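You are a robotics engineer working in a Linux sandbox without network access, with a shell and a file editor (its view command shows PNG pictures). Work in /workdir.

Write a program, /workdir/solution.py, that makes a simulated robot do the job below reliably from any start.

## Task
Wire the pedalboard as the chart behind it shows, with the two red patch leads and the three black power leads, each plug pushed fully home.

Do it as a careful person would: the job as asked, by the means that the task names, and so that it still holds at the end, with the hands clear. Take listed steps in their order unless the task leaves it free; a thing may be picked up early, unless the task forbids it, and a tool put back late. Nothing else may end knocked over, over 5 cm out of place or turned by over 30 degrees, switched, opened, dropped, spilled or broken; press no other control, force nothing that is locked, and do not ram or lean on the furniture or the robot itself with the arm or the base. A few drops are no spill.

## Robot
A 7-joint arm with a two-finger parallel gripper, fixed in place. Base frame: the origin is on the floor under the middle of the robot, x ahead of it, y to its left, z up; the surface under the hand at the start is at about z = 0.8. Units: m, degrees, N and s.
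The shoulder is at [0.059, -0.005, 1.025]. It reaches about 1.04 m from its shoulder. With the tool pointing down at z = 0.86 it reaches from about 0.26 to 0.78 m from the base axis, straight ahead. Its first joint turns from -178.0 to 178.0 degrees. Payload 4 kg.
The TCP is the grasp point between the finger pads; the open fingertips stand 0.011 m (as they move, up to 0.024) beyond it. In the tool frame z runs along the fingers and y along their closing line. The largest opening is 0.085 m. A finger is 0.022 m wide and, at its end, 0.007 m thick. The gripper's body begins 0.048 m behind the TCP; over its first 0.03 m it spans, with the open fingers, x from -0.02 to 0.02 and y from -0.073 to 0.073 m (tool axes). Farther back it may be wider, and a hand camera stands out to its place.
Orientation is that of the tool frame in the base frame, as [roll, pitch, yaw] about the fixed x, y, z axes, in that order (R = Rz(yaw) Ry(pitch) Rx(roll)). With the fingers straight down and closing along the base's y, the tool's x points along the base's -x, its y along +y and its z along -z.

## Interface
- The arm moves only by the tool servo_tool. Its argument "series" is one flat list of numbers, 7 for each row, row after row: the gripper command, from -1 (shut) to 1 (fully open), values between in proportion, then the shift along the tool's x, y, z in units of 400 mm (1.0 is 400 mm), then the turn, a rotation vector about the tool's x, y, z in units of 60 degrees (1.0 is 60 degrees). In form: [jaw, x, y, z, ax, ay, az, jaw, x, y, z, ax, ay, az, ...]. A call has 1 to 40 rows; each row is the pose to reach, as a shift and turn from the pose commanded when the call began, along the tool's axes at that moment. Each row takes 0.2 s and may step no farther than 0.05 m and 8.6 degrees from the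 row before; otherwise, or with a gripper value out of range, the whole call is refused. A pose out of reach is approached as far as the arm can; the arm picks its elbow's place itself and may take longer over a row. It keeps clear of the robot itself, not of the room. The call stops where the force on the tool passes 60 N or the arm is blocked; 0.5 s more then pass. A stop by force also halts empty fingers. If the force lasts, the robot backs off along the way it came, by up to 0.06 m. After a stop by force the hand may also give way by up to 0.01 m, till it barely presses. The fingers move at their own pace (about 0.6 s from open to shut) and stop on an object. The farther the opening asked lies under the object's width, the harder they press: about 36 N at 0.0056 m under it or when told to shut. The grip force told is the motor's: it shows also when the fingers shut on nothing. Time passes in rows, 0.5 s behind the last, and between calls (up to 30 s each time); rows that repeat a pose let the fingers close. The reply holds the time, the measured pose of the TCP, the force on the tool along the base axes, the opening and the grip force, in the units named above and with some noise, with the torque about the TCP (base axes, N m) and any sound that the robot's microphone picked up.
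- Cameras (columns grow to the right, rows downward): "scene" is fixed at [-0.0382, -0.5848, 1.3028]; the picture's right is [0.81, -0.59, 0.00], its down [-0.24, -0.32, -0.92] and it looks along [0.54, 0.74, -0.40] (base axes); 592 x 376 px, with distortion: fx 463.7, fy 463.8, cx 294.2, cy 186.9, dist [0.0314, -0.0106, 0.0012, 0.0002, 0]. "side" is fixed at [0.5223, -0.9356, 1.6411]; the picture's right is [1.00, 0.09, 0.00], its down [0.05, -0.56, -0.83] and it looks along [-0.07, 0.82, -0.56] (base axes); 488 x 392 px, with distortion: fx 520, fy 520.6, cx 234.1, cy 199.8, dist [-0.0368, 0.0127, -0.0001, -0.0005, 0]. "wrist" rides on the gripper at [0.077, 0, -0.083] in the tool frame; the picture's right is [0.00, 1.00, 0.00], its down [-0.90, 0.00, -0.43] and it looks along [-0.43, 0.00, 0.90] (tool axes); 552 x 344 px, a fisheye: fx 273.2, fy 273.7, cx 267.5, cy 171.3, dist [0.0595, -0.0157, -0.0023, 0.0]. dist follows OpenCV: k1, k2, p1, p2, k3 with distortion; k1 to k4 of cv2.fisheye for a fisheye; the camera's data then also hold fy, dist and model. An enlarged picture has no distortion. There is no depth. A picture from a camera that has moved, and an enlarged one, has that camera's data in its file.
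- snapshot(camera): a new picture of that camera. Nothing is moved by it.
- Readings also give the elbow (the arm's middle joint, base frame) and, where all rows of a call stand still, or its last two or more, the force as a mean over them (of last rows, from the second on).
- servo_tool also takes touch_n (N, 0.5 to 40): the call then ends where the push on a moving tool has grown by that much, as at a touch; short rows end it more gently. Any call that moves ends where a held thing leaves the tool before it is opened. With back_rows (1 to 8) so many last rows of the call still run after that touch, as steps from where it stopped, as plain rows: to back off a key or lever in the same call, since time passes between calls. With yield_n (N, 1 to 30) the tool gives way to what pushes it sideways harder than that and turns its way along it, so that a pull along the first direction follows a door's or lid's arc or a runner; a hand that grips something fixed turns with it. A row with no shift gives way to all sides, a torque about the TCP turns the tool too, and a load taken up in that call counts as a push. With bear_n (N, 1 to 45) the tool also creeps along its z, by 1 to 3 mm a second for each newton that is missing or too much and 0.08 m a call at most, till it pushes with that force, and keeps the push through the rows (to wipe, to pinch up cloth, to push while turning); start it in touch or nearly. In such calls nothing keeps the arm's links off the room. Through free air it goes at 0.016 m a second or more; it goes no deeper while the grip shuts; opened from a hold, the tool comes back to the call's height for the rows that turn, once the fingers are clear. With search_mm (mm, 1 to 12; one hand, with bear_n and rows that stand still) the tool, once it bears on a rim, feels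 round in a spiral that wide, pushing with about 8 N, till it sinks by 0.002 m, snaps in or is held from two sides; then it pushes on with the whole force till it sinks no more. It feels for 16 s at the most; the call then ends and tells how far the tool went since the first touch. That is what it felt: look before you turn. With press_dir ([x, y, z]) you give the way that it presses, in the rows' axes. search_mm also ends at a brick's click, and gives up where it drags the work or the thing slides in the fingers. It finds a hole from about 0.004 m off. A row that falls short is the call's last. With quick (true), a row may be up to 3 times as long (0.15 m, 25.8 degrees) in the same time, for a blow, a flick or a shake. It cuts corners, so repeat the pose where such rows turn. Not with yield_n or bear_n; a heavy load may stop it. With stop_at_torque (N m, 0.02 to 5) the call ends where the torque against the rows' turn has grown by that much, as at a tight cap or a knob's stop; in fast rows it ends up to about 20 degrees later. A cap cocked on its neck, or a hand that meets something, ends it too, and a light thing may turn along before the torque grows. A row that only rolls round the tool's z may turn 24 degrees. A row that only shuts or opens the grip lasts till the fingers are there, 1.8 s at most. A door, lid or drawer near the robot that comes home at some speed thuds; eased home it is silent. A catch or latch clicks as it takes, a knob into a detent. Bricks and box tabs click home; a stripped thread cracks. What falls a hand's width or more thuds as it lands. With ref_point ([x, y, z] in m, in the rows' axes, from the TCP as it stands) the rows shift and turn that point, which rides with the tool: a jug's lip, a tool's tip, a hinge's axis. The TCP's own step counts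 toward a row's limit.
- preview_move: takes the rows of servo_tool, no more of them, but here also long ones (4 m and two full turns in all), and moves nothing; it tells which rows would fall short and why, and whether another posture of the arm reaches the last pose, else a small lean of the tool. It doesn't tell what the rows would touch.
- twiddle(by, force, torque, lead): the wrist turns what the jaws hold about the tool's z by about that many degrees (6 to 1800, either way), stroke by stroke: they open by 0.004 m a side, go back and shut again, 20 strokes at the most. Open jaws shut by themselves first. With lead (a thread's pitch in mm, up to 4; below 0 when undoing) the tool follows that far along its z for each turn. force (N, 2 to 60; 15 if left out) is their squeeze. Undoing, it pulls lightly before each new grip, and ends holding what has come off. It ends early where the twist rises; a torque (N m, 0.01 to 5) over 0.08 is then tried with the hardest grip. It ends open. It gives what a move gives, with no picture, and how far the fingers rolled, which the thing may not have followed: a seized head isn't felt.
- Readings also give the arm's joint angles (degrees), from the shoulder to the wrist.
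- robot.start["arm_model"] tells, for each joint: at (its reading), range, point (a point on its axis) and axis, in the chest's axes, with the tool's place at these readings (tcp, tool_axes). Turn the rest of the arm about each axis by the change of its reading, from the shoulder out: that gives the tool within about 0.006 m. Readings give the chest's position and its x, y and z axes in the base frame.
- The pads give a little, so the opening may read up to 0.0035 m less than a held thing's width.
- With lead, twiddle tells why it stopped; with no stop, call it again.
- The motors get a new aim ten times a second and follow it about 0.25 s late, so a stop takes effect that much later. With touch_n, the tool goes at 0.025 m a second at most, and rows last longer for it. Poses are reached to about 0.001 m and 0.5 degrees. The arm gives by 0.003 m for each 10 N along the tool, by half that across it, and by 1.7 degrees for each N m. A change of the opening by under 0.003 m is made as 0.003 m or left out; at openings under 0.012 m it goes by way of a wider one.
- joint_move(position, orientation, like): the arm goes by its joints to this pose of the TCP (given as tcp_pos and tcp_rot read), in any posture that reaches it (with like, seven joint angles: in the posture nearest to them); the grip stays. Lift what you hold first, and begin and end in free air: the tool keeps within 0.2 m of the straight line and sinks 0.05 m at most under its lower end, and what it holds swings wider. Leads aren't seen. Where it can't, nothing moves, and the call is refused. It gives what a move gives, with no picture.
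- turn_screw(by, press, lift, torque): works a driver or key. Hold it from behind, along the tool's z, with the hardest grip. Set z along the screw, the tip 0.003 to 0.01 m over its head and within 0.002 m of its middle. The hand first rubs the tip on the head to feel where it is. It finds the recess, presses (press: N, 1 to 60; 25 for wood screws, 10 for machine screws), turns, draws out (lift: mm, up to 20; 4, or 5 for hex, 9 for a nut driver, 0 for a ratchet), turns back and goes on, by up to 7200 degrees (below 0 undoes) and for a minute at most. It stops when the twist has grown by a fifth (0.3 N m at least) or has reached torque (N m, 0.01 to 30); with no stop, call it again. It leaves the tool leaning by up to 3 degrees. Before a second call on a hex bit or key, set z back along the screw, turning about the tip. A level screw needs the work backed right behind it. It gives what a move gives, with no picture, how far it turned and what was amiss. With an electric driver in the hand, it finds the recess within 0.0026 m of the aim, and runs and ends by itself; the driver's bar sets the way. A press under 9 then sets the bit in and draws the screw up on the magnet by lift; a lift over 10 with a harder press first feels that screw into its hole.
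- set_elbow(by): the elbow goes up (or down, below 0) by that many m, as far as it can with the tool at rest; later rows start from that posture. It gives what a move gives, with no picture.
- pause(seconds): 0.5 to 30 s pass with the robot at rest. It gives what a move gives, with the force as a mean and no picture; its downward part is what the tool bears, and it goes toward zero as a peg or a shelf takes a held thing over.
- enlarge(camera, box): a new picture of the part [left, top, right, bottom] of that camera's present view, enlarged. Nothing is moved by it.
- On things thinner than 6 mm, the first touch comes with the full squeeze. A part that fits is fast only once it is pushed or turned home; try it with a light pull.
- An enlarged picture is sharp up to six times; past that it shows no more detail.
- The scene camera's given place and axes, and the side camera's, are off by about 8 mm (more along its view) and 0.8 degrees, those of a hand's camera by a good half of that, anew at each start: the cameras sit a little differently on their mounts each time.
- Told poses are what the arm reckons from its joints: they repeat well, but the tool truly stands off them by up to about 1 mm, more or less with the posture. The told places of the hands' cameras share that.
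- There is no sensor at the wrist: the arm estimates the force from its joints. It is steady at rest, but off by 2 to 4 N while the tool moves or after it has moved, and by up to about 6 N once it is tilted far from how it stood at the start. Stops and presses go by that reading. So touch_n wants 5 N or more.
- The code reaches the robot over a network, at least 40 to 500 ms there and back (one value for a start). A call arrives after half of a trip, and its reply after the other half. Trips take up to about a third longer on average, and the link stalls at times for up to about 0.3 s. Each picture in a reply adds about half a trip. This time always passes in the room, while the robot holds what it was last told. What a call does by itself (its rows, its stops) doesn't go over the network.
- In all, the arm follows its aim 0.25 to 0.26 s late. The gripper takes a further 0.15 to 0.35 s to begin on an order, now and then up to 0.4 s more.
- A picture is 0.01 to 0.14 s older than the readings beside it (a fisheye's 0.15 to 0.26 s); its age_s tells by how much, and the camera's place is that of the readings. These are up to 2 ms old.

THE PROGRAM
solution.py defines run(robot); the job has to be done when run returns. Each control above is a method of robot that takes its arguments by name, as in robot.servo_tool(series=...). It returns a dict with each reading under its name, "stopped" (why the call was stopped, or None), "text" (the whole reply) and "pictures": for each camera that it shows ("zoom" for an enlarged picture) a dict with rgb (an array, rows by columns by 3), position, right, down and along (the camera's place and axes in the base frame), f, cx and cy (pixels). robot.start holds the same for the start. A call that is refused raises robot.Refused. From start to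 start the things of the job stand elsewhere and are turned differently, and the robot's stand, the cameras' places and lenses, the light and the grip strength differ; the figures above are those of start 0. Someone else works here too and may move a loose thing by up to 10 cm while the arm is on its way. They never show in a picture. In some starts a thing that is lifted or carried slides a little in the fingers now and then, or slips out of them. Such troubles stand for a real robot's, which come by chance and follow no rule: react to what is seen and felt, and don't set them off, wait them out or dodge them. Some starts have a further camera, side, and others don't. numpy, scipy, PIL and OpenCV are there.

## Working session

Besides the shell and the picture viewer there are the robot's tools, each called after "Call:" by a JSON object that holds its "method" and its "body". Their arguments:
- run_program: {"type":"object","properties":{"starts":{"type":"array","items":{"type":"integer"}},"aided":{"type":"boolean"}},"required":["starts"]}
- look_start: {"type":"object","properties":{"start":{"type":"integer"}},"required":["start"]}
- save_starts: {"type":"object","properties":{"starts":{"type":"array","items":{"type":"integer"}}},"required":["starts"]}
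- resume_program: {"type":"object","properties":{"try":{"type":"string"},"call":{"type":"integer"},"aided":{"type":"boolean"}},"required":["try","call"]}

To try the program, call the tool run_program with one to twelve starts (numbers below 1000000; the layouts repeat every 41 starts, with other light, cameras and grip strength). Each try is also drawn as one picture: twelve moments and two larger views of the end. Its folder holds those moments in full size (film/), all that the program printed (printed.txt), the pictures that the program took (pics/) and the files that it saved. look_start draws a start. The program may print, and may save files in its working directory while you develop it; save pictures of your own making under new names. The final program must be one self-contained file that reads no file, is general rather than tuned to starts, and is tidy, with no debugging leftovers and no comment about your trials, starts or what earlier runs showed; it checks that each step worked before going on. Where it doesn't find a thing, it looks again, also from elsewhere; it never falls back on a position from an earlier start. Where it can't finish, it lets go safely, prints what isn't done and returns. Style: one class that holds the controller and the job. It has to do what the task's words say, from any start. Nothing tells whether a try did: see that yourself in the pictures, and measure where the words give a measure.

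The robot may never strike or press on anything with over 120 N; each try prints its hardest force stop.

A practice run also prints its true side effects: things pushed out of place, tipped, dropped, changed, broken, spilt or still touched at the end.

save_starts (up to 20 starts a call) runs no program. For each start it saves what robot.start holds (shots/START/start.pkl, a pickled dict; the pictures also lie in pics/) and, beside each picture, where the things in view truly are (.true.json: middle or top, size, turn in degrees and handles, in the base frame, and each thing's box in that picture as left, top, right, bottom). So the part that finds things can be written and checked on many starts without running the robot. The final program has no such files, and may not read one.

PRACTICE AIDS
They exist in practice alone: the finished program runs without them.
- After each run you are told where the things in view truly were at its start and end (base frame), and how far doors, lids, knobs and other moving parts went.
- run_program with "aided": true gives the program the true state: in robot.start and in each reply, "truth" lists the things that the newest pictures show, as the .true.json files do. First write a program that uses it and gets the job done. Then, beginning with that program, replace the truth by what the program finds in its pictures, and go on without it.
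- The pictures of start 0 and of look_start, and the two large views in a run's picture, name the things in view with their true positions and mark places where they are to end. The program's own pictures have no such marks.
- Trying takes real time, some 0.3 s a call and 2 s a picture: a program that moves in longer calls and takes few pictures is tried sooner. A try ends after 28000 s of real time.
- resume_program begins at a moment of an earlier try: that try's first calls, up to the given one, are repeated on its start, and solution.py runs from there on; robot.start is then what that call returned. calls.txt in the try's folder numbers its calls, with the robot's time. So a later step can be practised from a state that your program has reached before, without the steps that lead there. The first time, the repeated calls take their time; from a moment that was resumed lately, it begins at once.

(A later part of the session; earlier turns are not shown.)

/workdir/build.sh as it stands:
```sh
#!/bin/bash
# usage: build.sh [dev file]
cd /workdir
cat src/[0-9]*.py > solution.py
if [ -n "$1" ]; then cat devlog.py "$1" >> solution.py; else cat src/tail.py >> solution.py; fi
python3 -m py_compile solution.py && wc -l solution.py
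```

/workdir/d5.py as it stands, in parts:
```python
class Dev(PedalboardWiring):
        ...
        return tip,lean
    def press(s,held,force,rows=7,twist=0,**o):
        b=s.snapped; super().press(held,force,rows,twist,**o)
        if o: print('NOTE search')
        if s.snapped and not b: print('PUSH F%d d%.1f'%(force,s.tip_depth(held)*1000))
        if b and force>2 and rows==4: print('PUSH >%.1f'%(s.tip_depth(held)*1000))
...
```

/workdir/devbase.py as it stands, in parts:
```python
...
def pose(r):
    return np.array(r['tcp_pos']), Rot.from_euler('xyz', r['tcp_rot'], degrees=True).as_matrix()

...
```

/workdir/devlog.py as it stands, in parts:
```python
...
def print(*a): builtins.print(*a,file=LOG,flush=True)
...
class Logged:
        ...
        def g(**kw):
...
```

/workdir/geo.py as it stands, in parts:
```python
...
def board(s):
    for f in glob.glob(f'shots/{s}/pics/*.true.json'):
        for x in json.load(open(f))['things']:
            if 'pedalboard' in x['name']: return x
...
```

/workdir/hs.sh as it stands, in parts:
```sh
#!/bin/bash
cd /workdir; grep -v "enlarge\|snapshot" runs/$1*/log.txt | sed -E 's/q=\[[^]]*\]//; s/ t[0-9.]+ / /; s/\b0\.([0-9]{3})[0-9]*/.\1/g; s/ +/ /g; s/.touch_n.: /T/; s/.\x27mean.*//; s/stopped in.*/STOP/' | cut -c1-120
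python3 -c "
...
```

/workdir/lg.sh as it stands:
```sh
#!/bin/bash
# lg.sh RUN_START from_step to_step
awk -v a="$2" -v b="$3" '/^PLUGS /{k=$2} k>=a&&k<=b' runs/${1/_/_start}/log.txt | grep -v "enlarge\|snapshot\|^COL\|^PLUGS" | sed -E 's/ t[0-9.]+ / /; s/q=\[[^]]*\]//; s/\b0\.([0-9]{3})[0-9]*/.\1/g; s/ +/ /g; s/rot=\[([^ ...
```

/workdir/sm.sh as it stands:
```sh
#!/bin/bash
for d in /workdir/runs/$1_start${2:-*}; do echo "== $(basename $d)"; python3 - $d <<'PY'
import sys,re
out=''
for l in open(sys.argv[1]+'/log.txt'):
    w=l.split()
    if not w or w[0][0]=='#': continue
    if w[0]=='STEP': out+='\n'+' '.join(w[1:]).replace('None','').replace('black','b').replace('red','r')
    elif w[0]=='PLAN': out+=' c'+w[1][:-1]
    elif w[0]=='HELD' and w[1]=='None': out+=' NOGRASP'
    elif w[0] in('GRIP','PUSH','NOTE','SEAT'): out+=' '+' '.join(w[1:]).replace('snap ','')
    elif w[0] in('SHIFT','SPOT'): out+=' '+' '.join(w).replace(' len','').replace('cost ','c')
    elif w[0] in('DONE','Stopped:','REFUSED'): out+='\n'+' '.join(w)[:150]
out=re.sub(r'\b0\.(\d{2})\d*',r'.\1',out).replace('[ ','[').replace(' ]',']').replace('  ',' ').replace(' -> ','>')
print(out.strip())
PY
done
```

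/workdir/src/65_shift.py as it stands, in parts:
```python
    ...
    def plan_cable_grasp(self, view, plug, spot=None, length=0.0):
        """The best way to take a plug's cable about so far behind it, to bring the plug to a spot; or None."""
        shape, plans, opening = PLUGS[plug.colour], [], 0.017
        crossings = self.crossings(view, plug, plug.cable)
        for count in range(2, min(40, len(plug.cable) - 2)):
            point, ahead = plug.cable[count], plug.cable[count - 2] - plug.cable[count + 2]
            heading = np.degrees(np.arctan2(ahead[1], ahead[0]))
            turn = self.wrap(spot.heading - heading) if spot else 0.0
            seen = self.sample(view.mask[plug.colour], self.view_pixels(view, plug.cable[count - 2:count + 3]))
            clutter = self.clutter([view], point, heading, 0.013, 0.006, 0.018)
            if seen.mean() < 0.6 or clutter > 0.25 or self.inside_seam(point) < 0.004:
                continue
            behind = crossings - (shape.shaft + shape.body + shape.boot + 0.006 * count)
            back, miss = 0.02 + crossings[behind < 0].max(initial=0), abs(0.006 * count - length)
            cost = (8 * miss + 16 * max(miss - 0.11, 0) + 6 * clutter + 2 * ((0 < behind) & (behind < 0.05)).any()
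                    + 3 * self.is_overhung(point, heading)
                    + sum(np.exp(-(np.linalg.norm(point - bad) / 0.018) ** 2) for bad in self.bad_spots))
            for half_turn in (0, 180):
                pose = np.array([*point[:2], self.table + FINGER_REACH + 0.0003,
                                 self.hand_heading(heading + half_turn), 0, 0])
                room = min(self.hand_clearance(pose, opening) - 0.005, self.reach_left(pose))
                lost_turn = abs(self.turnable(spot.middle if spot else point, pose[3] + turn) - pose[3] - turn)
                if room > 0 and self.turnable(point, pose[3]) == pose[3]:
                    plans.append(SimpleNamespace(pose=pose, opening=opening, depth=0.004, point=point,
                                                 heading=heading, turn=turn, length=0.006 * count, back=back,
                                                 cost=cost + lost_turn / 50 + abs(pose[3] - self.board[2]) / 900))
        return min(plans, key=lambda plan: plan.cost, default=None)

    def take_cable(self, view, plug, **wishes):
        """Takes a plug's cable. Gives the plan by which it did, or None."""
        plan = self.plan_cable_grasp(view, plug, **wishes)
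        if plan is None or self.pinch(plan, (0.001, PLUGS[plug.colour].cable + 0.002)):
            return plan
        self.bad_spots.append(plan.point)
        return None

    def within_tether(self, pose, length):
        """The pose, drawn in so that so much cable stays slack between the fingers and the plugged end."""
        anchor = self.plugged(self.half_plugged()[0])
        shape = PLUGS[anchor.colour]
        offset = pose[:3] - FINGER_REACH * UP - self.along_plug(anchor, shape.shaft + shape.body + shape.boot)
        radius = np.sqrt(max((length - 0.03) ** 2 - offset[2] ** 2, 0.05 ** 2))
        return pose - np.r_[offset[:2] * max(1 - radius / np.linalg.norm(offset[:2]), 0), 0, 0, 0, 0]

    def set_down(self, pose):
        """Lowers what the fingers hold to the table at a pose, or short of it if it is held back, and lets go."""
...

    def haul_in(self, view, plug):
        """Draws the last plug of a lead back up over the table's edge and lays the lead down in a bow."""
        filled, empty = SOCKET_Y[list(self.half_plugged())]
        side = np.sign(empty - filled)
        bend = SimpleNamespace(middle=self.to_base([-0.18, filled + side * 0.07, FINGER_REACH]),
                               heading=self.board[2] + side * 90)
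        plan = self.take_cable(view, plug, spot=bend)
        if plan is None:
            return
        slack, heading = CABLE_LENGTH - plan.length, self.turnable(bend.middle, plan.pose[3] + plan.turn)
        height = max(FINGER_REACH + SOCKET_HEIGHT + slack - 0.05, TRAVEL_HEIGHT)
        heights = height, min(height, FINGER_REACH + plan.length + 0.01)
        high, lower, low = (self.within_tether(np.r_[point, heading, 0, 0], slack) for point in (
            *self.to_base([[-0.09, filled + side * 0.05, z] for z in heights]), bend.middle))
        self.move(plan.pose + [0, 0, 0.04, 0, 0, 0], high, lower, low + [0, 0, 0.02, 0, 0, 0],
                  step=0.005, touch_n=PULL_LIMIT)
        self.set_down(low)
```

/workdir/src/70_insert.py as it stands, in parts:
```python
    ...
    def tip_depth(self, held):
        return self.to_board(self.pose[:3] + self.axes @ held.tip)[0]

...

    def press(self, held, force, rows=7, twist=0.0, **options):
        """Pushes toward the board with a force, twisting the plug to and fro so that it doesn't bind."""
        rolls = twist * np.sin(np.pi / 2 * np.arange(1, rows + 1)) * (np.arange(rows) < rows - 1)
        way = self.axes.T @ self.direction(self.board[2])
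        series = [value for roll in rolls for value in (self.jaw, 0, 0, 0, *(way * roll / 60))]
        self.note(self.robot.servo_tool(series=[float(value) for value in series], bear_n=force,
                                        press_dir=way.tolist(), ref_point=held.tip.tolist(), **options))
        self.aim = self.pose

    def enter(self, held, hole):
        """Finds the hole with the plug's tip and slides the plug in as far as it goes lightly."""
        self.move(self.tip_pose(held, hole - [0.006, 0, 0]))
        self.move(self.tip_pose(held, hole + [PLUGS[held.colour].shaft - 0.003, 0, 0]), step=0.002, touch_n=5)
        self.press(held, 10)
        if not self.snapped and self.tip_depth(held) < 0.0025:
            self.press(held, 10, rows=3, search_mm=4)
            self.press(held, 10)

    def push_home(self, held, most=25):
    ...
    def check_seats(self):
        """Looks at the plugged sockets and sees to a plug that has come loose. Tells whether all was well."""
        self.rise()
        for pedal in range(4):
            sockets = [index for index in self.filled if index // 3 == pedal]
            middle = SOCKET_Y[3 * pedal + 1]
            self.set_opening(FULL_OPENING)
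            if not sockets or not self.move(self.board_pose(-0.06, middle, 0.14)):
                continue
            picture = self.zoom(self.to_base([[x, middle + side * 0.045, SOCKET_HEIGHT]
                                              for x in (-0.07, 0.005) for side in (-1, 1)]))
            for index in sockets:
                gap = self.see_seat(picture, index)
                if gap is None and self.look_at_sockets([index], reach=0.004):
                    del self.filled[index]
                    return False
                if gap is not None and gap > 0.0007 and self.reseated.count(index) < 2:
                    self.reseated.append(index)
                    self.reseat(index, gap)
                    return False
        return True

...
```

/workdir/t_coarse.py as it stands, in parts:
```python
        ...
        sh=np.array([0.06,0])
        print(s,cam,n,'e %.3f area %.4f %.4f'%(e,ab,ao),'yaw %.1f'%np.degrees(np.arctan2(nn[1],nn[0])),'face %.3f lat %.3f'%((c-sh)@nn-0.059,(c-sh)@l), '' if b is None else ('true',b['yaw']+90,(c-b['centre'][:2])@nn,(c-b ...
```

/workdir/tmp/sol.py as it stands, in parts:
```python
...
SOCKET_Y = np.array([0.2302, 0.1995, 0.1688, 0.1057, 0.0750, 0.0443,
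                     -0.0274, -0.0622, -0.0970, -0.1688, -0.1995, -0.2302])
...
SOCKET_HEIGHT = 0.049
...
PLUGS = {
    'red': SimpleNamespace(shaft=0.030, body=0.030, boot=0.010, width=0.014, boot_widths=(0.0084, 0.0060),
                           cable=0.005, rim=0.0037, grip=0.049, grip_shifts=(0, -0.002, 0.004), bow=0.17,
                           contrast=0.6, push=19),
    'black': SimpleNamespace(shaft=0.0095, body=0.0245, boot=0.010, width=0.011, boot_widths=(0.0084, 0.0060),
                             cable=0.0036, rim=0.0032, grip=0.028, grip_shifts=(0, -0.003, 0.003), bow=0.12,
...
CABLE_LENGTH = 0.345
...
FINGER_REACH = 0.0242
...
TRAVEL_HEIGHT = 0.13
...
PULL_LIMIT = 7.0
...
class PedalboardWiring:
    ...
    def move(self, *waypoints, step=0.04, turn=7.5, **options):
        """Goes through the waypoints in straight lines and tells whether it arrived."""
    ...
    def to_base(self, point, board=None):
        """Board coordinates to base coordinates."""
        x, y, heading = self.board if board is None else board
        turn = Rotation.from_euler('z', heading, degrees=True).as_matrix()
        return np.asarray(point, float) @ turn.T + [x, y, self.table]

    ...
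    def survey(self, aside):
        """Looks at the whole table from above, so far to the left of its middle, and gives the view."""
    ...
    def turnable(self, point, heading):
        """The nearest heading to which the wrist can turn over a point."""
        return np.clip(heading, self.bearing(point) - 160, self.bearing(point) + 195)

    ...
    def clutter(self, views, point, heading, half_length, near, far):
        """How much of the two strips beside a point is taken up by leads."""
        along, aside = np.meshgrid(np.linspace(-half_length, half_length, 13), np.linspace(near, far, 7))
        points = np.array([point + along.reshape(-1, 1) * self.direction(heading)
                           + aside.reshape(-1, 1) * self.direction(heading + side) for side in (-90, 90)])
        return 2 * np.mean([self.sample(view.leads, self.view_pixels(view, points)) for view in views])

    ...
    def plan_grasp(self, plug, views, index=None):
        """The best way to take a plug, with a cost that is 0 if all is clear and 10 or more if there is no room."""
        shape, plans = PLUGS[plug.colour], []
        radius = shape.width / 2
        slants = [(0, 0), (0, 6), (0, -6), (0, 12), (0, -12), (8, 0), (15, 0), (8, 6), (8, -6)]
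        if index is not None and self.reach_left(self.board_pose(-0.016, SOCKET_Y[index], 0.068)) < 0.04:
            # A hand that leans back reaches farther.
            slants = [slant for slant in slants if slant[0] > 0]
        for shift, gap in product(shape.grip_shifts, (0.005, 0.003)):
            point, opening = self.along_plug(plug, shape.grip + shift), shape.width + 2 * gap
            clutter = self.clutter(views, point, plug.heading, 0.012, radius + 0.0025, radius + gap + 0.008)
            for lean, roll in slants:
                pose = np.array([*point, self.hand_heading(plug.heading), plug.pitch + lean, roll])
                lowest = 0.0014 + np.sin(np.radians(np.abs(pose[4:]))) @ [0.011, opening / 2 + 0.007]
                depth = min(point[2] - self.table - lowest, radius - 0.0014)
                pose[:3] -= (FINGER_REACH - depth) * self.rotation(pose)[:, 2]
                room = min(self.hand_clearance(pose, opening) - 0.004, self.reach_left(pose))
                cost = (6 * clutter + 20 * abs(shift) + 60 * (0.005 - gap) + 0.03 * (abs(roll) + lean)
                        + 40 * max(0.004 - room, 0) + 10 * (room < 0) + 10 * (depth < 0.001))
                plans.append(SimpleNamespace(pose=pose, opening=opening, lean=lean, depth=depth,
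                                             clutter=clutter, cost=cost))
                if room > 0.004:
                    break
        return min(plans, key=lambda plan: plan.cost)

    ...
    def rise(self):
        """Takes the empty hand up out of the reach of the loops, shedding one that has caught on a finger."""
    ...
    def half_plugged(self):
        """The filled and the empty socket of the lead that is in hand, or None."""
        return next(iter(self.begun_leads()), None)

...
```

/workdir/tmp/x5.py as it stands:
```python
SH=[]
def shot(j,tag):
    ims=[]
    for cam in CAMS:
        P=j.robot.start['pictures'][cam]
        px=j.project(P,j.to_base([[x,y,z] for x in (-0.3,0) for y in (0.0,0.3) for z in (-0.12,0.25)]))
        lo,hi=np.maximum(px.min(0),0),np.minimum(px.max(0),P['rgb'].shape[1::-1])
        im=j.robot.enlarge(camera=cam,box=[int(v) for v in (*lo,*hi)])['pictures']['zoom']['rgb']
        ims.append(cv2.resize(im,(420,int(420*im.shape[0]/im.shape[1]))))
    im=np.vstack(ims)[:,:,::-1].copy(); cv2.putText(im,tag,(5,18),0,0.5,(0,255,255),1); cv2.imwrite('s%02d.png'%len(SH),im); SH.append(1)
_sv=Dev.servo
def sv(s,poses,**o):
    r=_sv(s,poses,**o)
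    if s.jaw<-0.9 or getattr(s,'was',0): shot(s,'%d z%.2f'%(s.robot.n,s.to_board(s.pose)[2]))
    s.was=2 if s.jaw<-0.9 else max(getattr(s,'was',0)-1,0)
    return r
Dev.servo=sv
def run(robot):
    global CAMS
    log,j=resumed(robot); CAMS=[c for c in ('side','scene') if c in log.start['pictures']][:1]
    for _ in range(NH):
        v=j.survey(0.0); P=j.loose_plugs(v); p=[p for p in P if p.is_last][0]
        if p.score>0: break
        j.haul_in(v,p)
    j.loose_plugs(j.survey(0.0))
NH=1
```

Call:
{"method": "resume_program", "body": {"try": "055_start259", "call": 305}}

```text
start 259: the program ran to its end; ended at 857 s after 35 calls; force stops 0; side effects: none; picture: runs/056_start259/film.png
truly, at the start (base frame, m): red patch lead middle [0.154, 0.576, 0.803]; patch plug middle [0.207, 0.47, 0.807], turned 136.0 degrees; patch plug middle [0.245, 0.499, 0.807], turned -154.0 degrees; red patch lead middle [0.437, 0.272, 0.804]; patch plug middle [0.341, 0.344, 0.807], turned 43.0 degrees; patch plug middle [0.378, 0.374, 0.807], turned 43.0 degrees; black power lead middle [0.029, 0.661, 0.802]; power plug middle [0.051, 0.551, 0.805], turned -173.0 degrees; power plug middle [0.095, 0.57, 0.805], turned -163.0 degrees; black power lead middle [0.228, 0.325, 0.802]; power plug middle [0.138, 0.391, 0.805], turned -149.0 degrees; power plug middle [0.175, 0.423, 0.805], turned 54.0 degrees; black power lead middle [0.487, 0.22, 0.803]; power plug middle [0.376, 0.221, 0.805], turned -126.0 degrees; power plug middle [0.386, 0.268, 0.806], turned -18.0 degrees; pedalboard middle [0.391, 0.513, 0.845], turned -42.0 degrees
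truly, at the end (base frame, m): red patch lead middle [0.125, 0.428, 0.82]; patch plug middle [0.269, 0.536, 0.849], turned -85.0 degrees; patch plug middle [0.036, 0.386, 0.68], turned 108.0 degrees; red patch lead middle [0.325, 0.349, 0.828]; patch plug middle [0.315, 0.495, 0.849], turned -40.0 degrees; patch plug middle [0.472, 0.352, 0.849], turned 117.0 degrees; black power lead middle [0.026, 0.658, 0.802]; power plug middle [0.045, 0.548, 0.806], turned -173.0 degrees; power plug middle [0.06, 0.558, 0.806], turned 8.0 degrees; black power lead middle [0.27, 0.387, 0.825]; power plug middle [0.287, 0.51, 0.849], turned -36.0 degrees; power plug middle [0.389, 0.418, 0.849], turned 100.0 degrees; black power lead middle [0.388, 0.279, 0.825]; power plug middle [0.415, 0.394, 0.849], turned 101.0 degrees; power plug middle [0.49, 0.325, 0.849], turned 122.0 degrees; pedalboard middle [0.391, 0.513, 0.845], turned -42.0 degrees
truly, parts that move: left low cupboard door turns from 0 (shut) to 108 (open) degrees: 0 at the start, 0 to 0 on the way, 0 at the end
```

```bash
cd /workdir; cat > sg.py <<'E'
import sys,glob,cv2,numpy as np
fs=sorted(glob.glob('/workdir/runs/%s*/s[0-9][0-9].png'%sys.argv[1])); 
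if len(sys.argv)>2: fs=[fs[int(i)] for i in sys.argv[2].split(',')]
ims=[cv2.imread(f) for f in fs]; c=3
while len(ims)%c: ims.append(0*ims[0])
cv2.imwrite('/workdir/tmp/g.png',np.vstack([np.hstack(ims[i:i+c]) for i in range(0,len(ims),c)])); print(len(fs))
E
python3 sg.py 056; grep -v "enlarge\|snapshot" runs/056_start259/log.txt | sed -E 's/q=\[[^]]*\]//' | cut -c1-150 | sed -n 5,18p
```

```text
8
PLUGS 1 [('r', [-0.392, 0.121], 177, 0.0, True), ('b', [-0.144, 0.278], -118, 0.84, False), ('b', [-0.126, 0.273], -136, 0.8, False)]
NOTE HAUL
SHIFT len 0.150 back 0.02
  #7 t790.9 servo10  b=[-0.2174  0.1101  0.1298] rot=[-180.0, 0.1, -137.3] F=[1.7, -2.4, 0.8] op=0.0168   {'mean force': [1.32, -2.2, 0.61]}
  #8 t795.9 servo21 {'touch_n': 10} b=[-0.2171  0.111   0.0329] rot=[-180.0, 0.1, -137.3] F=[0.4, -1.7, 0.8] op=0.0168   
  #9 t798.7 servo10 {'touch_n': 6} b=[-0.2169  0.1108  0.0243] rot=[-180.0, 0.1, -137.3] F=[0.5, -2.5, 1.6] op=0.0168   
  #10 t800.5 servo2  b=[-0.2169  0.1108  0.0244] rot=[-180.0, 0.1, -137.3] F=[0.6, -2.7, 1.0] op=0.0036   {'mean force': [0.56, -2.71, 1.14]}
  #12 t809.7 servo40 {'touch_n': 7.0} b=[-0.1208  0.1443  0.1803] rot=[179.9, 0.2, 158.7] F=[-0.1, -1.8, -1.6] op=0.0036   
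  #14 t813.0 servo40 {'touch_n': 7.0} b=[-0.095   0.1515  0.2077] rot=[-179.7, -0.4, 140.5] F=[2.5, -1.5, -6.7] op=0.0036  stopped in row 10: the forc
NOTE held
  #16 t817.5 servo16  b=[-0.096   0.1529  0.0924] rot=[179.8, 0.4, 140.0] F=[-0.1, -1.4, 0.6] op=0.0036   {'mean force': [-0.02, -1.28, 0.77]}
  #18 t822.6 servo19 {'touch_n': 7.0} b=[-0.1804  0.1756  0.092 ] rot=[-179.9, 0.1, 137.4] F=[0.6, -0.2, 1.4] op=0.0036   
  #20 t826.9 servo15 {'touch_n': 8} b=[-0.1797  0.1755  0.0264] rot=[-179.9, 0.1, 137.4] F=[2.0, -2.2, 0.1] op=0.0036   
  #22 t828.9 servo2  b=[-0.1797  0.1756  0.0267] rot=[-179.9, 0.1, 137.4] F=[1.5, -2.3, -0.6] op=0.0168   {'mean force': [1.6, -2.34, -0.45]}
```

View /workdir/tmp/g.png

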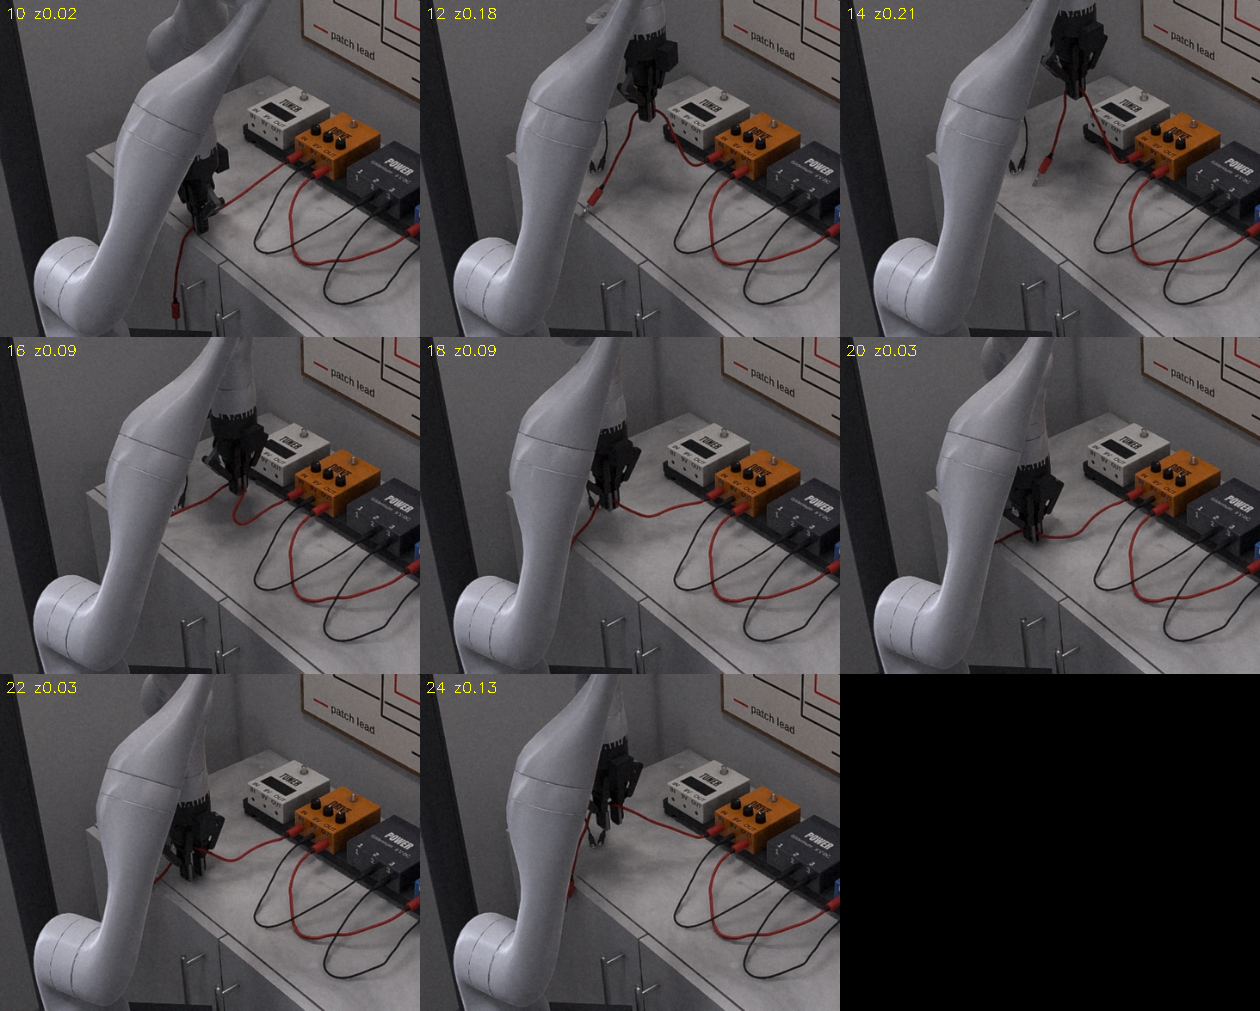

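```bash
cd /workdir; grep -c HAUL runs/0[3-5]*/log.txt | grep -v ":0"; python3 - <<'E'
import glob,re,numpy as np
R=[]
for f in sorted(glob.glob('/workdir/runs/0[345]*/log.txt')):
    if f.split('/')[3][:3] not in ('035','038','042','046','048','051','054','055'): continue
    step=None
    for l in open(f):
        m=re.match(r'STEP (\d+) red \[\s*(\S+)\s+(\S+)\s*\] (\S+) -> (\d+) (\S+)',l)
        if m: step=m if m[6]!='None' else None
        elif l.startswith('STEP'): step=None
        elif l.startswith('PLUGS') and step:
            P=[p for p in eval(l.split(' ',2)[2]) if p[4] and p[0]=='r']
            if P: R.append((P[0][1][0],P[0][1][1]-float(step[6]),P[0][2],int(step[4]),int(step[5]),f.split('/')[3],step[1]))
            step=None
R.sort(); print(len(R),np.percentile([r[0] for r in R],[5,25,50,75,95]).round(3))
for r in R[:12]: print(round(r[0],3),round(r[1],2),*r[2:])
for i in (2,3,5,9):
    a=np.array([r[:3] for r in R if r[4]==i]); print(i,len(a),np.median(a,0).round(3),a.std(0).round(3))
E
```

```text
runs/035_start63/log.txt:1
runs/035_start75/log.txt:1
runs/035_start79/log.txt:1
runs/046_start126/log.txt:1
runs/048_start194/log.txt:1
runs/054_start275/log.txt:1
runs/055_start259/log.txt:20
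runs/056_start259/log.txt:1
164 [-0.175 -0.151 -0.138 -0.13  -0.102]
-0.392 -0.16 177 180 3 055_start259 9
-0.201 -0.05 -174 68 5 051_start242 3
-0.189 0.0 83 124 9 054_start250 4
-0.183 -0.08 -89 68 5 048_start201 3
-0.183 -0.03 77 -90 3 055_start278 4
-0.183 -0.03 80 -90 3 042_start73 4
-0.18 -0.03 -70 103 5 048_start191 21
-0.178 0.03 67 77 9 046_start139 1
-0.176 0.02 86 54 9 046_start146 1
-0.17 -0.02 80 -97 3 048_start179 2
-0.169 -0.06 -63 101 5 051_start232 9
-0.169 -0.02 59 77 9 055_start262 1
2 18 [-1.50e-01  2.00e-02 -6.85e+01] [1.0000e-02 2.9000e-02 3.8027e+01]
3 64 [-1.37e-01 -2.60e-02  6.45e+01] [ 0.042  0.034 20.324]
5 63 [-1.39e-01  1.50e-02 -6.70e+01] [ 0.018  0.026 17.127]
9 19 [-1.35e-01 -9.00e-03  6.20e+01] [0.02  0.023 9.467]
```

```bash
cd /workdir; cp -r src tmp/src_055; python3 - <<'E'
p='src/65_shift.py'; s=open(p).read()
old=s[s.index("    def haul_in(self, view, plug):"):]
new='''    def haul_in(self, view, plug):
        """Draws the last plug of a lead back up over the table's edge and lays the lead down in a bow."""
        filled, empty = SOCKET_Y[list(self.half_plugged())]
        side = np.sign(empty - filled)
        bend = SimpleNamespace(middle=self.to_base([-0.16, filled + side * 0.06, FINGER_REACH]),
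                               heading=self.board[2] + side * 65)
        plan = self.take_cable(view, plug, spot=bend)
        if plan is None:
            return
        slack, heading = CABLE_LENGTH - plan.length, self.turnable(bend.middle, plan.pose[3] + plan.turn)
        height = max(FINGER_REACH + SOCKET_HEIGHT + slack - 0.075, TRAVEL_HEIGHT)
        heights = height, min(height, FINGER_REACH + plan.length + 0.01)
        high, lower, low = (self.within_tether(np.r_[point, heading, 0, 0], slack) for point in (
            *self.to_base([[-0.09, filled + side * 0.05, z] for z in heights]), bend.middle))
        self.move(plan.pose + [0, 0, 0.04, 0, 0, 0], high, step=0.005, touch_n=PULL_LIMIT)
        self.move(lower, low + [0, 0, 0.02, 0, 0, 0], step=0.005, touch_n=PULL_LIMIT)
        self.set_down(low)

'''
open(p,'w').write(s.replace(old,new))
E
python3 mkres.py 055_259 10 tmp/x5.py
```

```text
1963 solution.py
call 305
```

Call:
{"method": "resume_program", "body": {"try": "055_start259", "call": 305}}

```text
start 259: the program ran to its end; ended at 847 s after 32 calls; force stops 0; side effects: none; picture: runs/057_start259/film.png
truly, at the start (base frame, m): red patch lead middle [0.154, 0.576, 0.803]; patch plug middle [0.207, 0.47, 0.807], turned 136.0 degrees; patch plug middle [0.245, 0.499, 0.807], turned -154.0 degrees; red patch lead middle [0.437, 0.272, 0.804]; patch plug middle [0.341, 0.344, 0.807], turned 43.0 degrees; patch plug middle [0.378, 0.374, 0.807], turned 43.0 degrees; black power lead middle [0.029, 0.661, 0.802]; power plug middle [0.051, 0.551, 0.805], turned -173.0 degrees; power plug middle [0.095, 0.57, 0.805], turned -163.0 degrees; black power lead middle [0.228, 0.325, 0.802]; power plug middle [0.138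, 0.391, 0.805], turned -149.0 degrees; power plug middle [0.175, 0.423, 0.805], turned 54.0 degrees; black power lead middle [0.487, 0.22, 0.803]; power plug middle [0.376, 0.221, 0.805], turned -126.0 degrees; power plug middle [0.386, 0.268, 0.806], turned -18.0 degrees; pedalboard middle [0.391, 0.513, 0.845], turned -42.0 degrees
truly, at the end (base frame, m): red patch lead middle [0.134, 0.461, 0.819]; patch plug middle [0.269, 0.536, 0.849], turned -60.0 degrees; patch plug middle [-0.003, 0.558, 0.807], turned -132.0 degrees; red patch lead middle [0.325, 0.349, 0.828]; patch plug middle [0.315, 0.495, 0.849], turned -40.0 degrees; patch plug middle [0.472, 0.352, 0.849], turned 113.0 degrees; black power lead middle [0.026, 0.658, 0.802]; power plug middle [0.046, 0.549, 0.806], turned 63.0 degrees; power plug middle [0.06, 0.558, 0.806], turned 9.0 degrees; black power lead middle [0.27, 0.387, 0.825]; power plug middle [0.287, 0.51, 0.849], turned -36.0 degrees; power plug middle [0.389, 0.418, 0.849], turned 100.0 degrees; black power lead middle [0.388, 0.279, 0.825]; power plug middle [0.415, 0.394, 0.849], turned 101.0 degrees; power plug middle [0.49, 0.325, 0.849], turned 122.0 degrees; pedalboard middle [0.391, 0.513, 0.845], turned -42.0 degrees
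```

```bash
cd /workdir; sed -i 's/c=3/c=4/; s/ims=\[cv2.imread(f) for f in fs\]/ims=[cv2.resize(cv2.imread(f),None,fx=.75,fy=.75,interpolation=cv2.INTER_AREA) for f in fs]/' sg.py; python3 sg.py 057; grep -v "enlarge\|snapshot" runs/057_start259/log.txt | sed -E 's/q=\[[^]]*\]//; s/\{.mean.*//; s/rot=\[[^,]*,[^,]*,/r/' | cut -c1-120 | sed -n '12,$p'
```

```text
8
  #12 t809.1 servo40 {'touch_n': 7.0} b=[-0.113   0.1478  0.1692] r 132.9] F=[0.7, -2.4, -0.4] op=0.0036   
  #14 t811.9 servo8 {'touch_n': 7.0} b=[-0.0902  0.1553  0.1925] r 112.8] F=[0.7, -3.1, -0.4] op=0.0036   
  #16 t820.3 servo35 {'touch_n': 7.0} b=[-0.1596  0.1652  0.0446] r 112.8] F=[0.7, -1.6, 1.1] op=0.0036   
  #18 t822.0 servo2 {'touch_n': 7.0} b=[-0.1596  0.1652  0.0447] r 112.8] F=[0.7, -1.5, 1.0] op=0.0036   
  #20 t824.3 servo5 {'touch_n': 8} b=[-0.16    0.1655  0.0267] r 112.8] F=[1.1, -1.4, 2.2] op=0.0036   
  #22 t826.4 servo2  b=[-0.16    0.1656  0.0267] r 112.8] F=[1.1, -1.4, 1.8] op=0.0168   
  #24 t835.6 servo40 {'touch_n': 7.0} b=[-0.1614  0.1662  0.22  ] r 112.7] F=[1.4, -2.0, 0.1] op=0.0168   
  #26 t837.9 servo5 {'touch_n': 7.0} b=[-0.16    0.1657  0.2396] r 112.7] F=[1.8, -0.8, 0.4] op=0.0168   
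  #27 t842.7 servo20  b=[-0.1205  0.0006  0.3101] r -132.3] F=[-0.4, -1.6, -1.0] op=0.0853   
  #28 t844.3 joint0  b=[-0.1197 -0.0005  0.3103] r -132.3] F=[-0.1, -2.0, -0.1] op=0.0853   
COL [-2.6  0.9 -4.2]
PLUGS 2 [('r', [-0.169, 0.311], 90, 0.82, True), ('b', [-0.142, 0.278], -116, 0.82, False), ('b', [-0.126, 0.273], -137,
```

View /workdir/tmp/g.png

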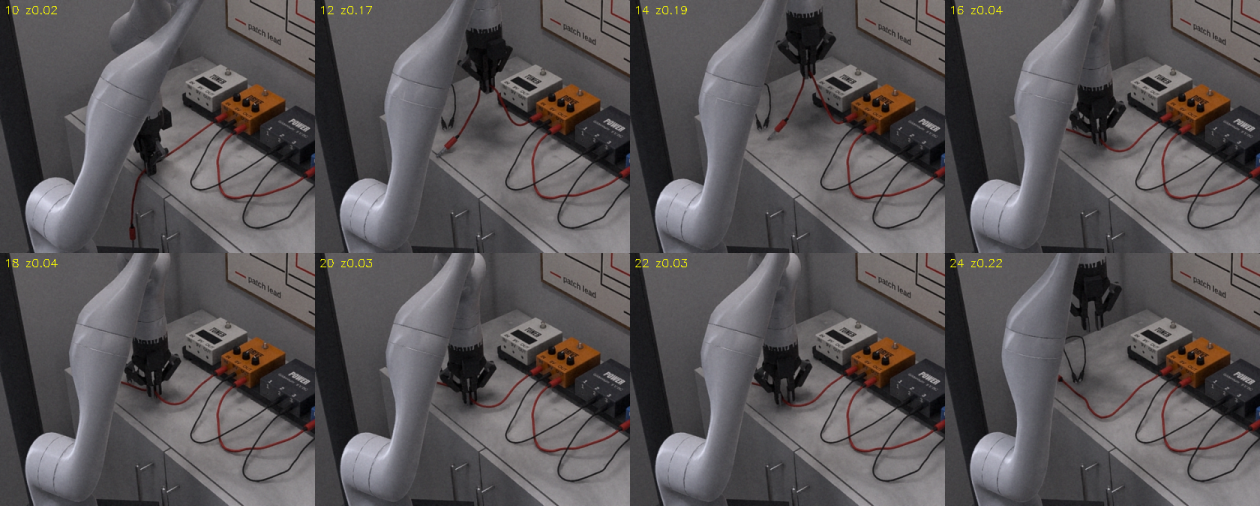

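```bash
cd /workdir; ./lg.sh 055_259 12 19 150 | grep -A5 "^SHIFT" | grep -v "^--\|^SHIFT" | awk 'NR%5>=3||NR%5==0' | sed -E 's/\{.mean.*//; s/stopped in.*/STOP/' | cut -c1-90 | head -24; cat > tmp/t2.py <<'E'
import glob,re,collections
C=collections.Counter()
for f in sorted(glob.glob('/workdir/runs/0[45]*/log.txt')):
    if f.split('/')[3][:3] not in ('046','048','051','054','055') or '259' in f: continue
    L=[l for l in open(f) if 'enlarge' not in l and 'snapshot' not in l]
    for i,l in enumerate(L):
        if l.startswith('SHIFT'):
            S=[]; bad=False
            for m in L[i+1:i+10]:
                if m.startswith('NOTE nopinch'): bad=True; break
                if m.startswith(('PLUGS','NOTE held')): break
                S.append(m)
            if not bad: C['ok']+=1; continue
            ops=[float(re.search(r'op=(\S+)',m)[1]) for m in S if 'servo2 ' in m and 'touch' not in m]
            C['blocked' if not ops else 'empty' if ops[0]<=0.001 else 'wide']+=1
print(C)
E
python3 tmp/t2.py
```

```text
 #356 s9 {T6} b=[-.201 .167 .024] r-167.6 F=[1.5, -2.4, 1.9] op=.016 
 #357 s2 b=[-.201 .167 .024] r-167.6 F=[1.1, -2.7, 1.4] op=0.0 
 #358 s2 b=[-.201 .167 .024] r-167.6 F=[1.4, -2.6, 1.5] op=.016 
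 #375 s9 {T6} b=[-.216 .154 .029] r-161.9 F=[0.8, 0.1, 3.5] op=.016 STOP
 #376 s5 b=[-.216 .154 .030] r-161.9 F=[0.8, 0.2, 3.0] op=.016 
 #377 s40 {T7.0} b=[-.216 .153 .224] r-161.9 F=[0.0, -2.2, 0.3] op=.016 
 #388 s10 {T6} b=[-.202 .134 .024] r-160.8 F=[2.2, -1.5, 3.4] op=.017 
 #389 s2 b=[-.202 .134 .024] r-160.8 F=[2.0, -1.9, 2.6] op=.003 
 #390 s40 {T7.0} b=[-.108 .151 .180] r148.0 F=[1.5, -0.7, -3.2] op=.003 STOP
 #409 s10 {T6} b=[-.184 .149 .024] r-157.2 F=[1.0, -2.2, 1.9] op=.016 
 #410 s2 b=[-.184 .149 .024] r-157.2 F=[0.9, -2.2, 1.9] op=0.0 
 #411 s2 b=[-.184 .149 .024] r-157.2 F=[0.9, -2.0, 1.8] op=.016 
 #422 s10 {T6} b=[-.168 .131 .024] r-151.2 F=[1.9, -0.1, 0.9] op=.017 
 #423 s2 b=[-.168 .131 .024] r-151.2 F=[1.3, -0.3, 0.0] op=0.0 
 #424 s2 b=[-.168 .131 .024] r-151.2 F=[1.3, -0.1, 0.1] op=.016 
 #442 s9 {T6} b=[-.204 .135 .024] r-179.1 F=[0.7, -2.2, 2.6] op=.017 
 #443 s2 b=[-.204 .134 .024] r-179.5 F=[1.2, -2.2, 1.7] op=.000 
 #444 s2 b=[-.204 .134 .024] r-179.5 F=[1.3, -2.2, 1.7] op=.017 
 #456 s10 {T6} b=[-.216 .162 .024] r-141.6 F=[2.0, -1.0, 1.3] op=.016 
 #457 s2 b=[-.216 .162 .024] r-141.6 F=[2.0, -1.3, 0.8] op=0.0 
 #458 s2 b=[-.216 .162 .024] r-141.6 F=[1.8, -1.1, 0.7] op=.016 
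 #469 s9 {T6} b=[-.191 .131 .024] r-154.5 F=[1.7, -1.4, 3.8] op=.016 
 #470 s2 b=[-.191 .131 .024] r-154.5 F=[1.0, -2.3, 2.0] op=0.0 
 #471 s2 b=[-.190 .131 .024] r-154.5 F=[1.2, -2.1, 2.2] op=.016 
Counter({'ok': 228, 'blocked': 33, 'empty': 12, 'wide': 1})
```

```bash
cd /workdir; python3 - <<'E'
p='src/65_shift.py'; s=open(p).read()
def sub(a,b):
    global s
    assert s.count(a)==1,a; s=s.replace(a,b)
sub("        shape, plans, opening = PLUGS[plug.colour], [], 0.017\n","        shape, plans = PLUGS[plug.colour], []\n")
sub('''            for half_turn in (0, 180):
''','''            # A raised cable appears out of place, so after a miss the fingers open wider where there is room.
            wide = len(self.bad_spots) > 1 and self.clutter([view], point, heading, 0.013, 0.011, 0.028) < 0.02
            for half_turn, opening in product((0, 180), (0.032, 0.017) if wide else (0.017,)):
''')
open(p,'w').write(s)
E
python3 mkres.py 055_259 12
```

```text
1939 solution.py
call 350
```

Call:
{"method": "resume_program", "body": {"try": "055_start259", "call": 350}}

```text
start 259: the program ran to its end; ended at 2100 s after 500 calls; force stops 0; side effects: none; picture: runs/058_start259/film.png
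truly, at the start (base frame, m): red patch lead middle [0.154, 0.576, 0.803]; patch plug middle [0.207, 0.47, 0.807], turned 136.0 degrees; patch plug middle [0.245, 0.499, 0.807], turned -154.0 degrees; red patch lead middle [0.437, 0.272, 0.804]; patch plug middle [0.341, 0.344, 0.807], turned 43.0 degrees; patch plug middle [0.378, 0.374, 0.807], turned 43.0 degrees; black power lead middle [0.029, 0.661, 0.802]; power plug middle [0.051, 0.551, 0.805], turned -173.0 degrees; power plug middle [0.095, 0.57, 0.805], turned -163.0 degrees; black power lead middle [0.228, 0.325, 0.802]; power plug middle [0.138, 0.391, 0.805], turned -149.0 degrees; power plug middle [0.175, 0.423, 0.805], turned 54.0 degrees; black power lead middle [0.487, 0.22, 0.803]; power plug middle [0.376, 0.221, 0.805], turned -126.0 degrees; power plug middle [0.386, 0.268, 0.806], turned -18.0 degrees; pedalboard middle [0.391, 0.513, 0.845], turned -42.0 degrees
truly, at the end (base frame, m): red patch lead middle [0.18, 0.479, 0.841]; patch plug middle [0.275, 0.545, 0.849], turned -53.0 degrees; patch plug middle [0.23, 0.589, 0.849], turned -45.0 degrees; red patch lead middle [0.326, 0.357, 0.827]; patch plug middle [0.32, 0.502, 0.849], turned -42.0 degrees; patch plug middle [0.473, 0.355, 0.849], turned 131.0 degrees; black power lead middle [0.213, 0.466, 0.84]; power plug middle [0.366, 0.448, 0.849], turned -50.0 degrees; power plug middle [0.202, 0.606, 0.849], turned -47.0 degrees; black power lead middle [0.272, 0.397, 0.825]; power plug middle [0.292, 0.519, 0.849], turned -36.0 degrees; power plug middle [0.391, 0.424, 0.849], turned 104.0 degrees; black power lead middle [0.389, 0.283, 0.826]; power plug middle [0.417, 0.399, 0.849], turned 84.0 degrees; power plug middle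 [0.49, 0.328, 0.849], turned 123.0 degrees; pedalboard middle [0.396, 0.519, 0.845], turned -44.0 degrees
truly, parts that move: left low cupboard door turns from 0 (shut) to 108 (open) degrees: -0 at the start, -0 to -0 on the way, -0 at the end
```

```bash
cd /workdir; ./sm.sh 058 | cut -c1-150; python3 mkres.py 054_275 14
```

```text
== 058_start259
guess [-.38 .16]
1 r [-.37 .16] 177>2 HAUL SHIFT .15 back .02 nopinch guess [-.38 .16]
2 r [-.38 .15] 177>2 HAUL SHIFT .15 back .02
3 r [-.19 .32] 102>2 c0.0 F16 d30.0 >30.1
4 b [-.19 .38] -169>6 c0.1 F16 d10.0 >10.2
5 b [-.22 .19] 101>1 c0.0 g(3.3,0.7,-1) search FAIL d14.4 located [-0.1 0.4 -0.1] guess [-.05 .21]
6 b [-.04 .20] 46>1 nomeasure SPOT [-.08 .23] 59 SHIFT .07 back .02 nopinch guess [-.05 .23]
7 b [-.04 .22] 40>1 nomeasure SPOT [-.08 .25] 61 SHIFT .06 back .02 nopinch guess [-.05 .22]
8 b [-.04 .21] 44>1 nomeasure SPOT [-0.1 .23] 63 SHIFT .10 back .02 held
9 b [-.08 .17] -148>1 SPOT [-.14 .21] 71 SHIFT .08 back .02 held guess [-.05 .22]
10 b [-.05 .22] 48>1 nomeasure SPOT [-.08 .26] 62 SHIFT .09 back .02 held GIVEWAY guess [-.05 .21]
11 b [-.05 .21] 38>1 nomeasure SPOT [-.13 .23] 70 SHIFT .10 back .02 nopinch 2:1.8 RESEAT 2 FAIL d39.5 moved [2.6 4.9 -1.3] located [0. 0.8 0.] guess 
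12 b [-.05 .21] 38>1 nomeasure SPOT [-.13 .23] 72 SHIFT .05 back .02 held GIVEWAY
13 b [-.09 .22] 43>1 nomeasure SPOT [-.18 .21] 84 SHIFT .10 back .02 held GIVEWAY moved [-1.2 -2.8 0.7] located [0. -0.1 0.1]
14 b [-.02 .15] 6>1 nomeasure SPOT [-.08 .15] 49 SHIFT .03 back .02
15 b [-.07 .15] 27>1 c0.3 SPOT [-.15 .12] 66 SHIFT .01 back .02 2:None
16 b [-.14 .11] 55>1 c0.0 DRAWn F13 d8.8 >10.9
17 r [-.10 .23] 37>2 c0.0 F16 d31.7 >37.9 1:None 2:None 5:None 4:None 3:None 6:None
DONE 10 500
1939 solution.py
call 412
```

```bash
cd /workdir; ./lg.sh 058_259 5 5 400 | sed -E "s/\{.mean.*//; s/stopped in.*/STOP/; s/.press_dir[^}]*ref_point[^]]*\]//" | cut -c1-125 | sed -n '5,34p'; echo; ./lg.sh 048_191 17 17 400 | sed -E "s/\{.mean.*//; s/stopped in.*/STOP/; s/.press_dir[^}]*ref_point[^]]*\]//" | cut -c1-125 | grep -A10 "^HOLE"; grep -c "NOTE search" runs/0{35,38,42,46,48,51,54,55}*/log.txt | grep -v ":0" | wc -l
```

```text
PLAN 0.00
GRASP err (array([ 189.9, -396.1, 805.5]), 0) pose [0. 0.] op .020
 #114 s6 b=[-.225 .194 .130] r-31.9 F=[1.6, -0.5, 0.4] op=.021 
 #115 s21 {T10} b=[-.225 .194 .033] r-32.2 F=[0.9, -2.0, 3.0] op=.021 
 #116 s9 {T6} b=[-.225 .194 .025] r-32.2 F=[-0.6, -1.8, 3.3] op=.021 
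 #117 s2 b=[-.225 .194 .025] r-32.2 F=[-0.5, -1.5, 3.2] op=.010 
HELD namespace(colour='black', tip=array([-.028, 0. , .020]), lean=0, opening=.010, taken_at=array([ .054, .433, .825, 147.8 
 #118 s12 {T7.0} b=[-.225 .194 .130] r-32.3 F=[0.6, -2.6, 0.1] op=.010 
 #119 s16 {T7.0} b=[-.082 .199 .129] r-132.0 F=[0.3, -0.8, 0.5] op=.010 
 #120 s14 {T10} b=[-.083 0.2 .069] r-132.4 F=[2.0, -1.0, 1.2] op=.010 
 #121 s5 b=[-.083 .199 .069] r-132.4 F=[1.2, -0.8, 0.0] op=.010 
GRIP g(3.3,0.7,-1)
 #123 s9 {T10} b=[-.045 .197 0.07 ] r-132.3 F=[0.7, -1.9, 0.6] op=.010 
 #124 s5 b=[-.045 .198 0.07 ] r-132.3 F=[0.7, -1.9, 0.6] op=.010 
HOLE [-0.4 1.1 -0.1]
 #126 s5 b=[-.032 .199 .069 ] r-132.3 F=[0.4, -2.1, 0.1] op=.010 
 #127 s8 {T5} b=[-.023 .198 .069] r-132.3 F=[0.7, -1.4, 0.6] op=.010 STOP
 #128 s7 {'bear_n': 10, } b=[-.022 .198 .069] r-132.3 F=[-2.5, -11.4, 3.9] op=.010 
 #129 s3 {'bear_n': 10, , 'search_mm': 4} b=[-.010 .191 .086] r-132.3 F=[1.4, -1.6, 2.2] op=0.0 STOP
NOTE search
 #130 s7 {'bear_n': 10, } b=[-.010 .191 .086] r-132.1 F=[-3.7, -9.8, 5.1] op=0.0 
PUSH FAIL d14.4
 #131 s5 {'bear_n': 2, } b=[-.010 .191 .086] r-132.2 F=[-0.4, -0.8, 1.7] op=0.0 
 #132 s36 {T10} b=[-.079 .191 .085] r-132.3 F=[-0.2, 0.0, -0.1] op=0.0 
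 #133 s2 b=[-.078 .191 .085] r-132.3 F=[0.0, 0.1, -0.1] op=.016 
 #134 s32 {T7.0} b=[-.079 .191 .239] r-132.3 F=[3.2, -1.5, -0.2] op=.016 
 #135 s10 b=[-.120 -.000 .309] r-132.3 F=[-0.2, -2.3, 0.1] op=.085 
 #136 joint0 b=[-.119 .000 .309] r-132.3 F=[-0.1, -1.9, 0.4] op=.085 
 #138 s11 b=[-.085 .214 0.14 ] r-132.1 F=[1.6, -4.1, 1.5] op=.085 
 #140 s16 b=[-.086 -.230 .140] r-132.5 F=[1.1, -0.7, 0.0] op=.085 

HOLE [-0.3 -0. -0.1]
 #469 s5 b=[-.028 -.199 .069] r-135.5 F=[-1.8, 0.6, 1.1] op=.010 
 #470 s8 {T5} b=[-.024 -.199 0.07 ] r-135.5 F=[-2.6, -0.7, 0.8] op=.010 STOP
 #471 s7 {'bear_n': 10, } b=[-.023 -.199 .070] r-135.4 F=[-8.3, -5.7, 1.1] op=.010 
 #472 s3 {'bear_n': 10, , 'search_mm': 4} b=[-.014 -.191 .077] r-135.9 F=[-1.5, 1.1, 0.4] op=0.0 STOP
NOTE search
 #473 s7 {'bear_n': 10, } b=[-.011 -.192 .078 ] r-135.9 F=[-7.2, -5.9, 2.5] op=0.0 
PUSH FAIL d11.8
 #474 s5 {'bear_n': 2, } b=[-.011 -.191 .077] r-135.9 F=[-1.5, 0.6, 0.3] op=0.0 
 #475 s35 {T10} b=[-.077 -.191 .077] r-135.9 F=[0.0, -0.2, -0.2] op=0.0 
 #476 s2 b=[-.077 -.191 .077] r-135.9 F=[-0.1, -0.1, -0.2] op=.016 
8
```

```bash
cd /workdir; cat > tmp/t3.py <<'E'
import glob,re,numpy as np
D={'b':[],'r':[]}
for f in sorted(glob.glob('/workdir/runs/0[345]*/log.txt')):
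    run=f.split('/')[3]
    if run[:3] not in ('035','038','042','046','048','051','054','055','058'): continue
    L=[l for l in open(f) if 'enlarge' not in l and 'snapshot' not in l]; col=None
    for i,l in enumerate(L):
        if l.startswith('STEP'): col=l.split()[2][0]; k=l.split()[1]
        if l.startswith('HOLE') and 'None' not in l:
            S=[]; srch=False
            for m in L[i+1:i+16]:
                if m.startswith(('PLUGS','HOLE')): break
                q=re.search(r"'bear_n': (\d+).*'ref_point': \[([^,]*), ([^,]*), ([^\]]*)\](.*)\} b=\[\s*(\S+)\s+(\S+)\s+(\S+)\s*\] rot=\[[^,]*, ([^,]*),.*op=(\S+)",m)
                if q and int(q[1])>2:
                    t=np.radians(float(q[9])); d=(float(q[6])-float(q[2])*np.cos(t)+float(q[4])*np.sin(t))*1000
                    S.append((int(q[1]),round(d,1),'S'*('search' in q[5])+'!'*(float(q[10])<0.005)+'*'*('snap' in m))); srch|='search' in q[5]
            if S: D[col].append(S[0][1])
            if srch: print(run,k,col,' '.join('%d:%s%s'%s for s in S))
for c in D: print(c,len(D[c]),np.percentile(D[c],[0,1,2,5,25,50,75,95]).round(1))
print(sorted(D['b'])[:25])
E
python3 tmp/t3.py | sed 's/np.float64//g'
```

```text
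035_start75 12 b 10:3.5 10:7.0S 10:6.9 13:9.5* 15:9.5
038_start60 15 b 10:3.9 10:5.6S 10:5.7 13:6.1 16:6.4 19:7.0 22:7.6 25:8.4 28:9.7 31:11.3
038_start65 11 b 10:3.5 10:6.4S 10:6.4 13:8.2 16:10.5* 18:11.2
038_start67 9 b 10:3.5 10:9.4S 10:9.3 13:10.7* 15:10.8
038_start67 10 b 10:4.1 10:8.3S 10:8.3 13:10.1* 15:11.1
038_start67 14 b 10:3.9 10:8.4S* 10:8.4 12:10.1
046_start139 7 b 10:1.9 10:7.7S* 10:8.5 12:8.9
046_start148 14 b 10:2.7 10:5.7S 10:5.9 13:8.8* 15:11.3
048_start191 17 b 10:-1.6 10:9.1S! 10:11.8!
048_start194 12 b 10:2.2 10:8.9S* 10:8.9 12:8.8
058_start259 5 b 10:2.5 10:14.4S! 10:14.4!
b 490 [-1.6  2.7  3.2  3.5  4.4  5.2  6.1  9.1]
r 329 [13.5 15.2 15.6 17.3 18.8 19.4 19.9 21.1]
[(-1.6), (1.9), (2.2), (2.5), (2.5), (2.7), (2.8), (2.8), (3.0), (3.2), (3.2), (3.3), (3.3), (3.3), (3.4), (3.4), (3.4), (3.4), (3.5), (3.5), (3.5), (3.5), (3.5), (3.5), (3.5)]
```

```bash
cd /workdir; python3 - <<'E'
p='src/70_insert.py'; s=open(p).read()
def sub(a,b):
    global s
    assert s.count(a)==1,a; s=s.replace(a,b)
sub('''        if not self.snapped and self.tip_depth(held) < 0.0025:
            self.press(held, 10, rows=3, search_mm=4)
            self.press(held, 10)
''','')
sub('"""Finds the hole with the plug\'s tip and slides the plug in as far as it goes lightly."""','"""Slides the plug into the hole as far as it goes lightly."""')
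sub("twist=0.0, **options):","twist=0.0):")
sub("ref_point=held.tip.tolist(), **options))","ref_point=held.tip.tolist()))")
sub('''Tells whether all was well."""
        self.rise()
''','''Tells whether all was well."""
        if self.board_in_doubt:
            self.survey(aside=0.0)
        self.rise()
''')
open(p,'w').write(s)
p='d5.py'; s=open(p).read()
sub("rows=7,twist=0,**o):","rows=7,twist=0):"); sub("rows,twist,**o)","rows,twist)"); sub("        if o: print('NOTE search')\n","")
open(p,'w').write(s)
E
python3 mkres.py 054_275 14
```

```text
1937 solution.py
call 412
```

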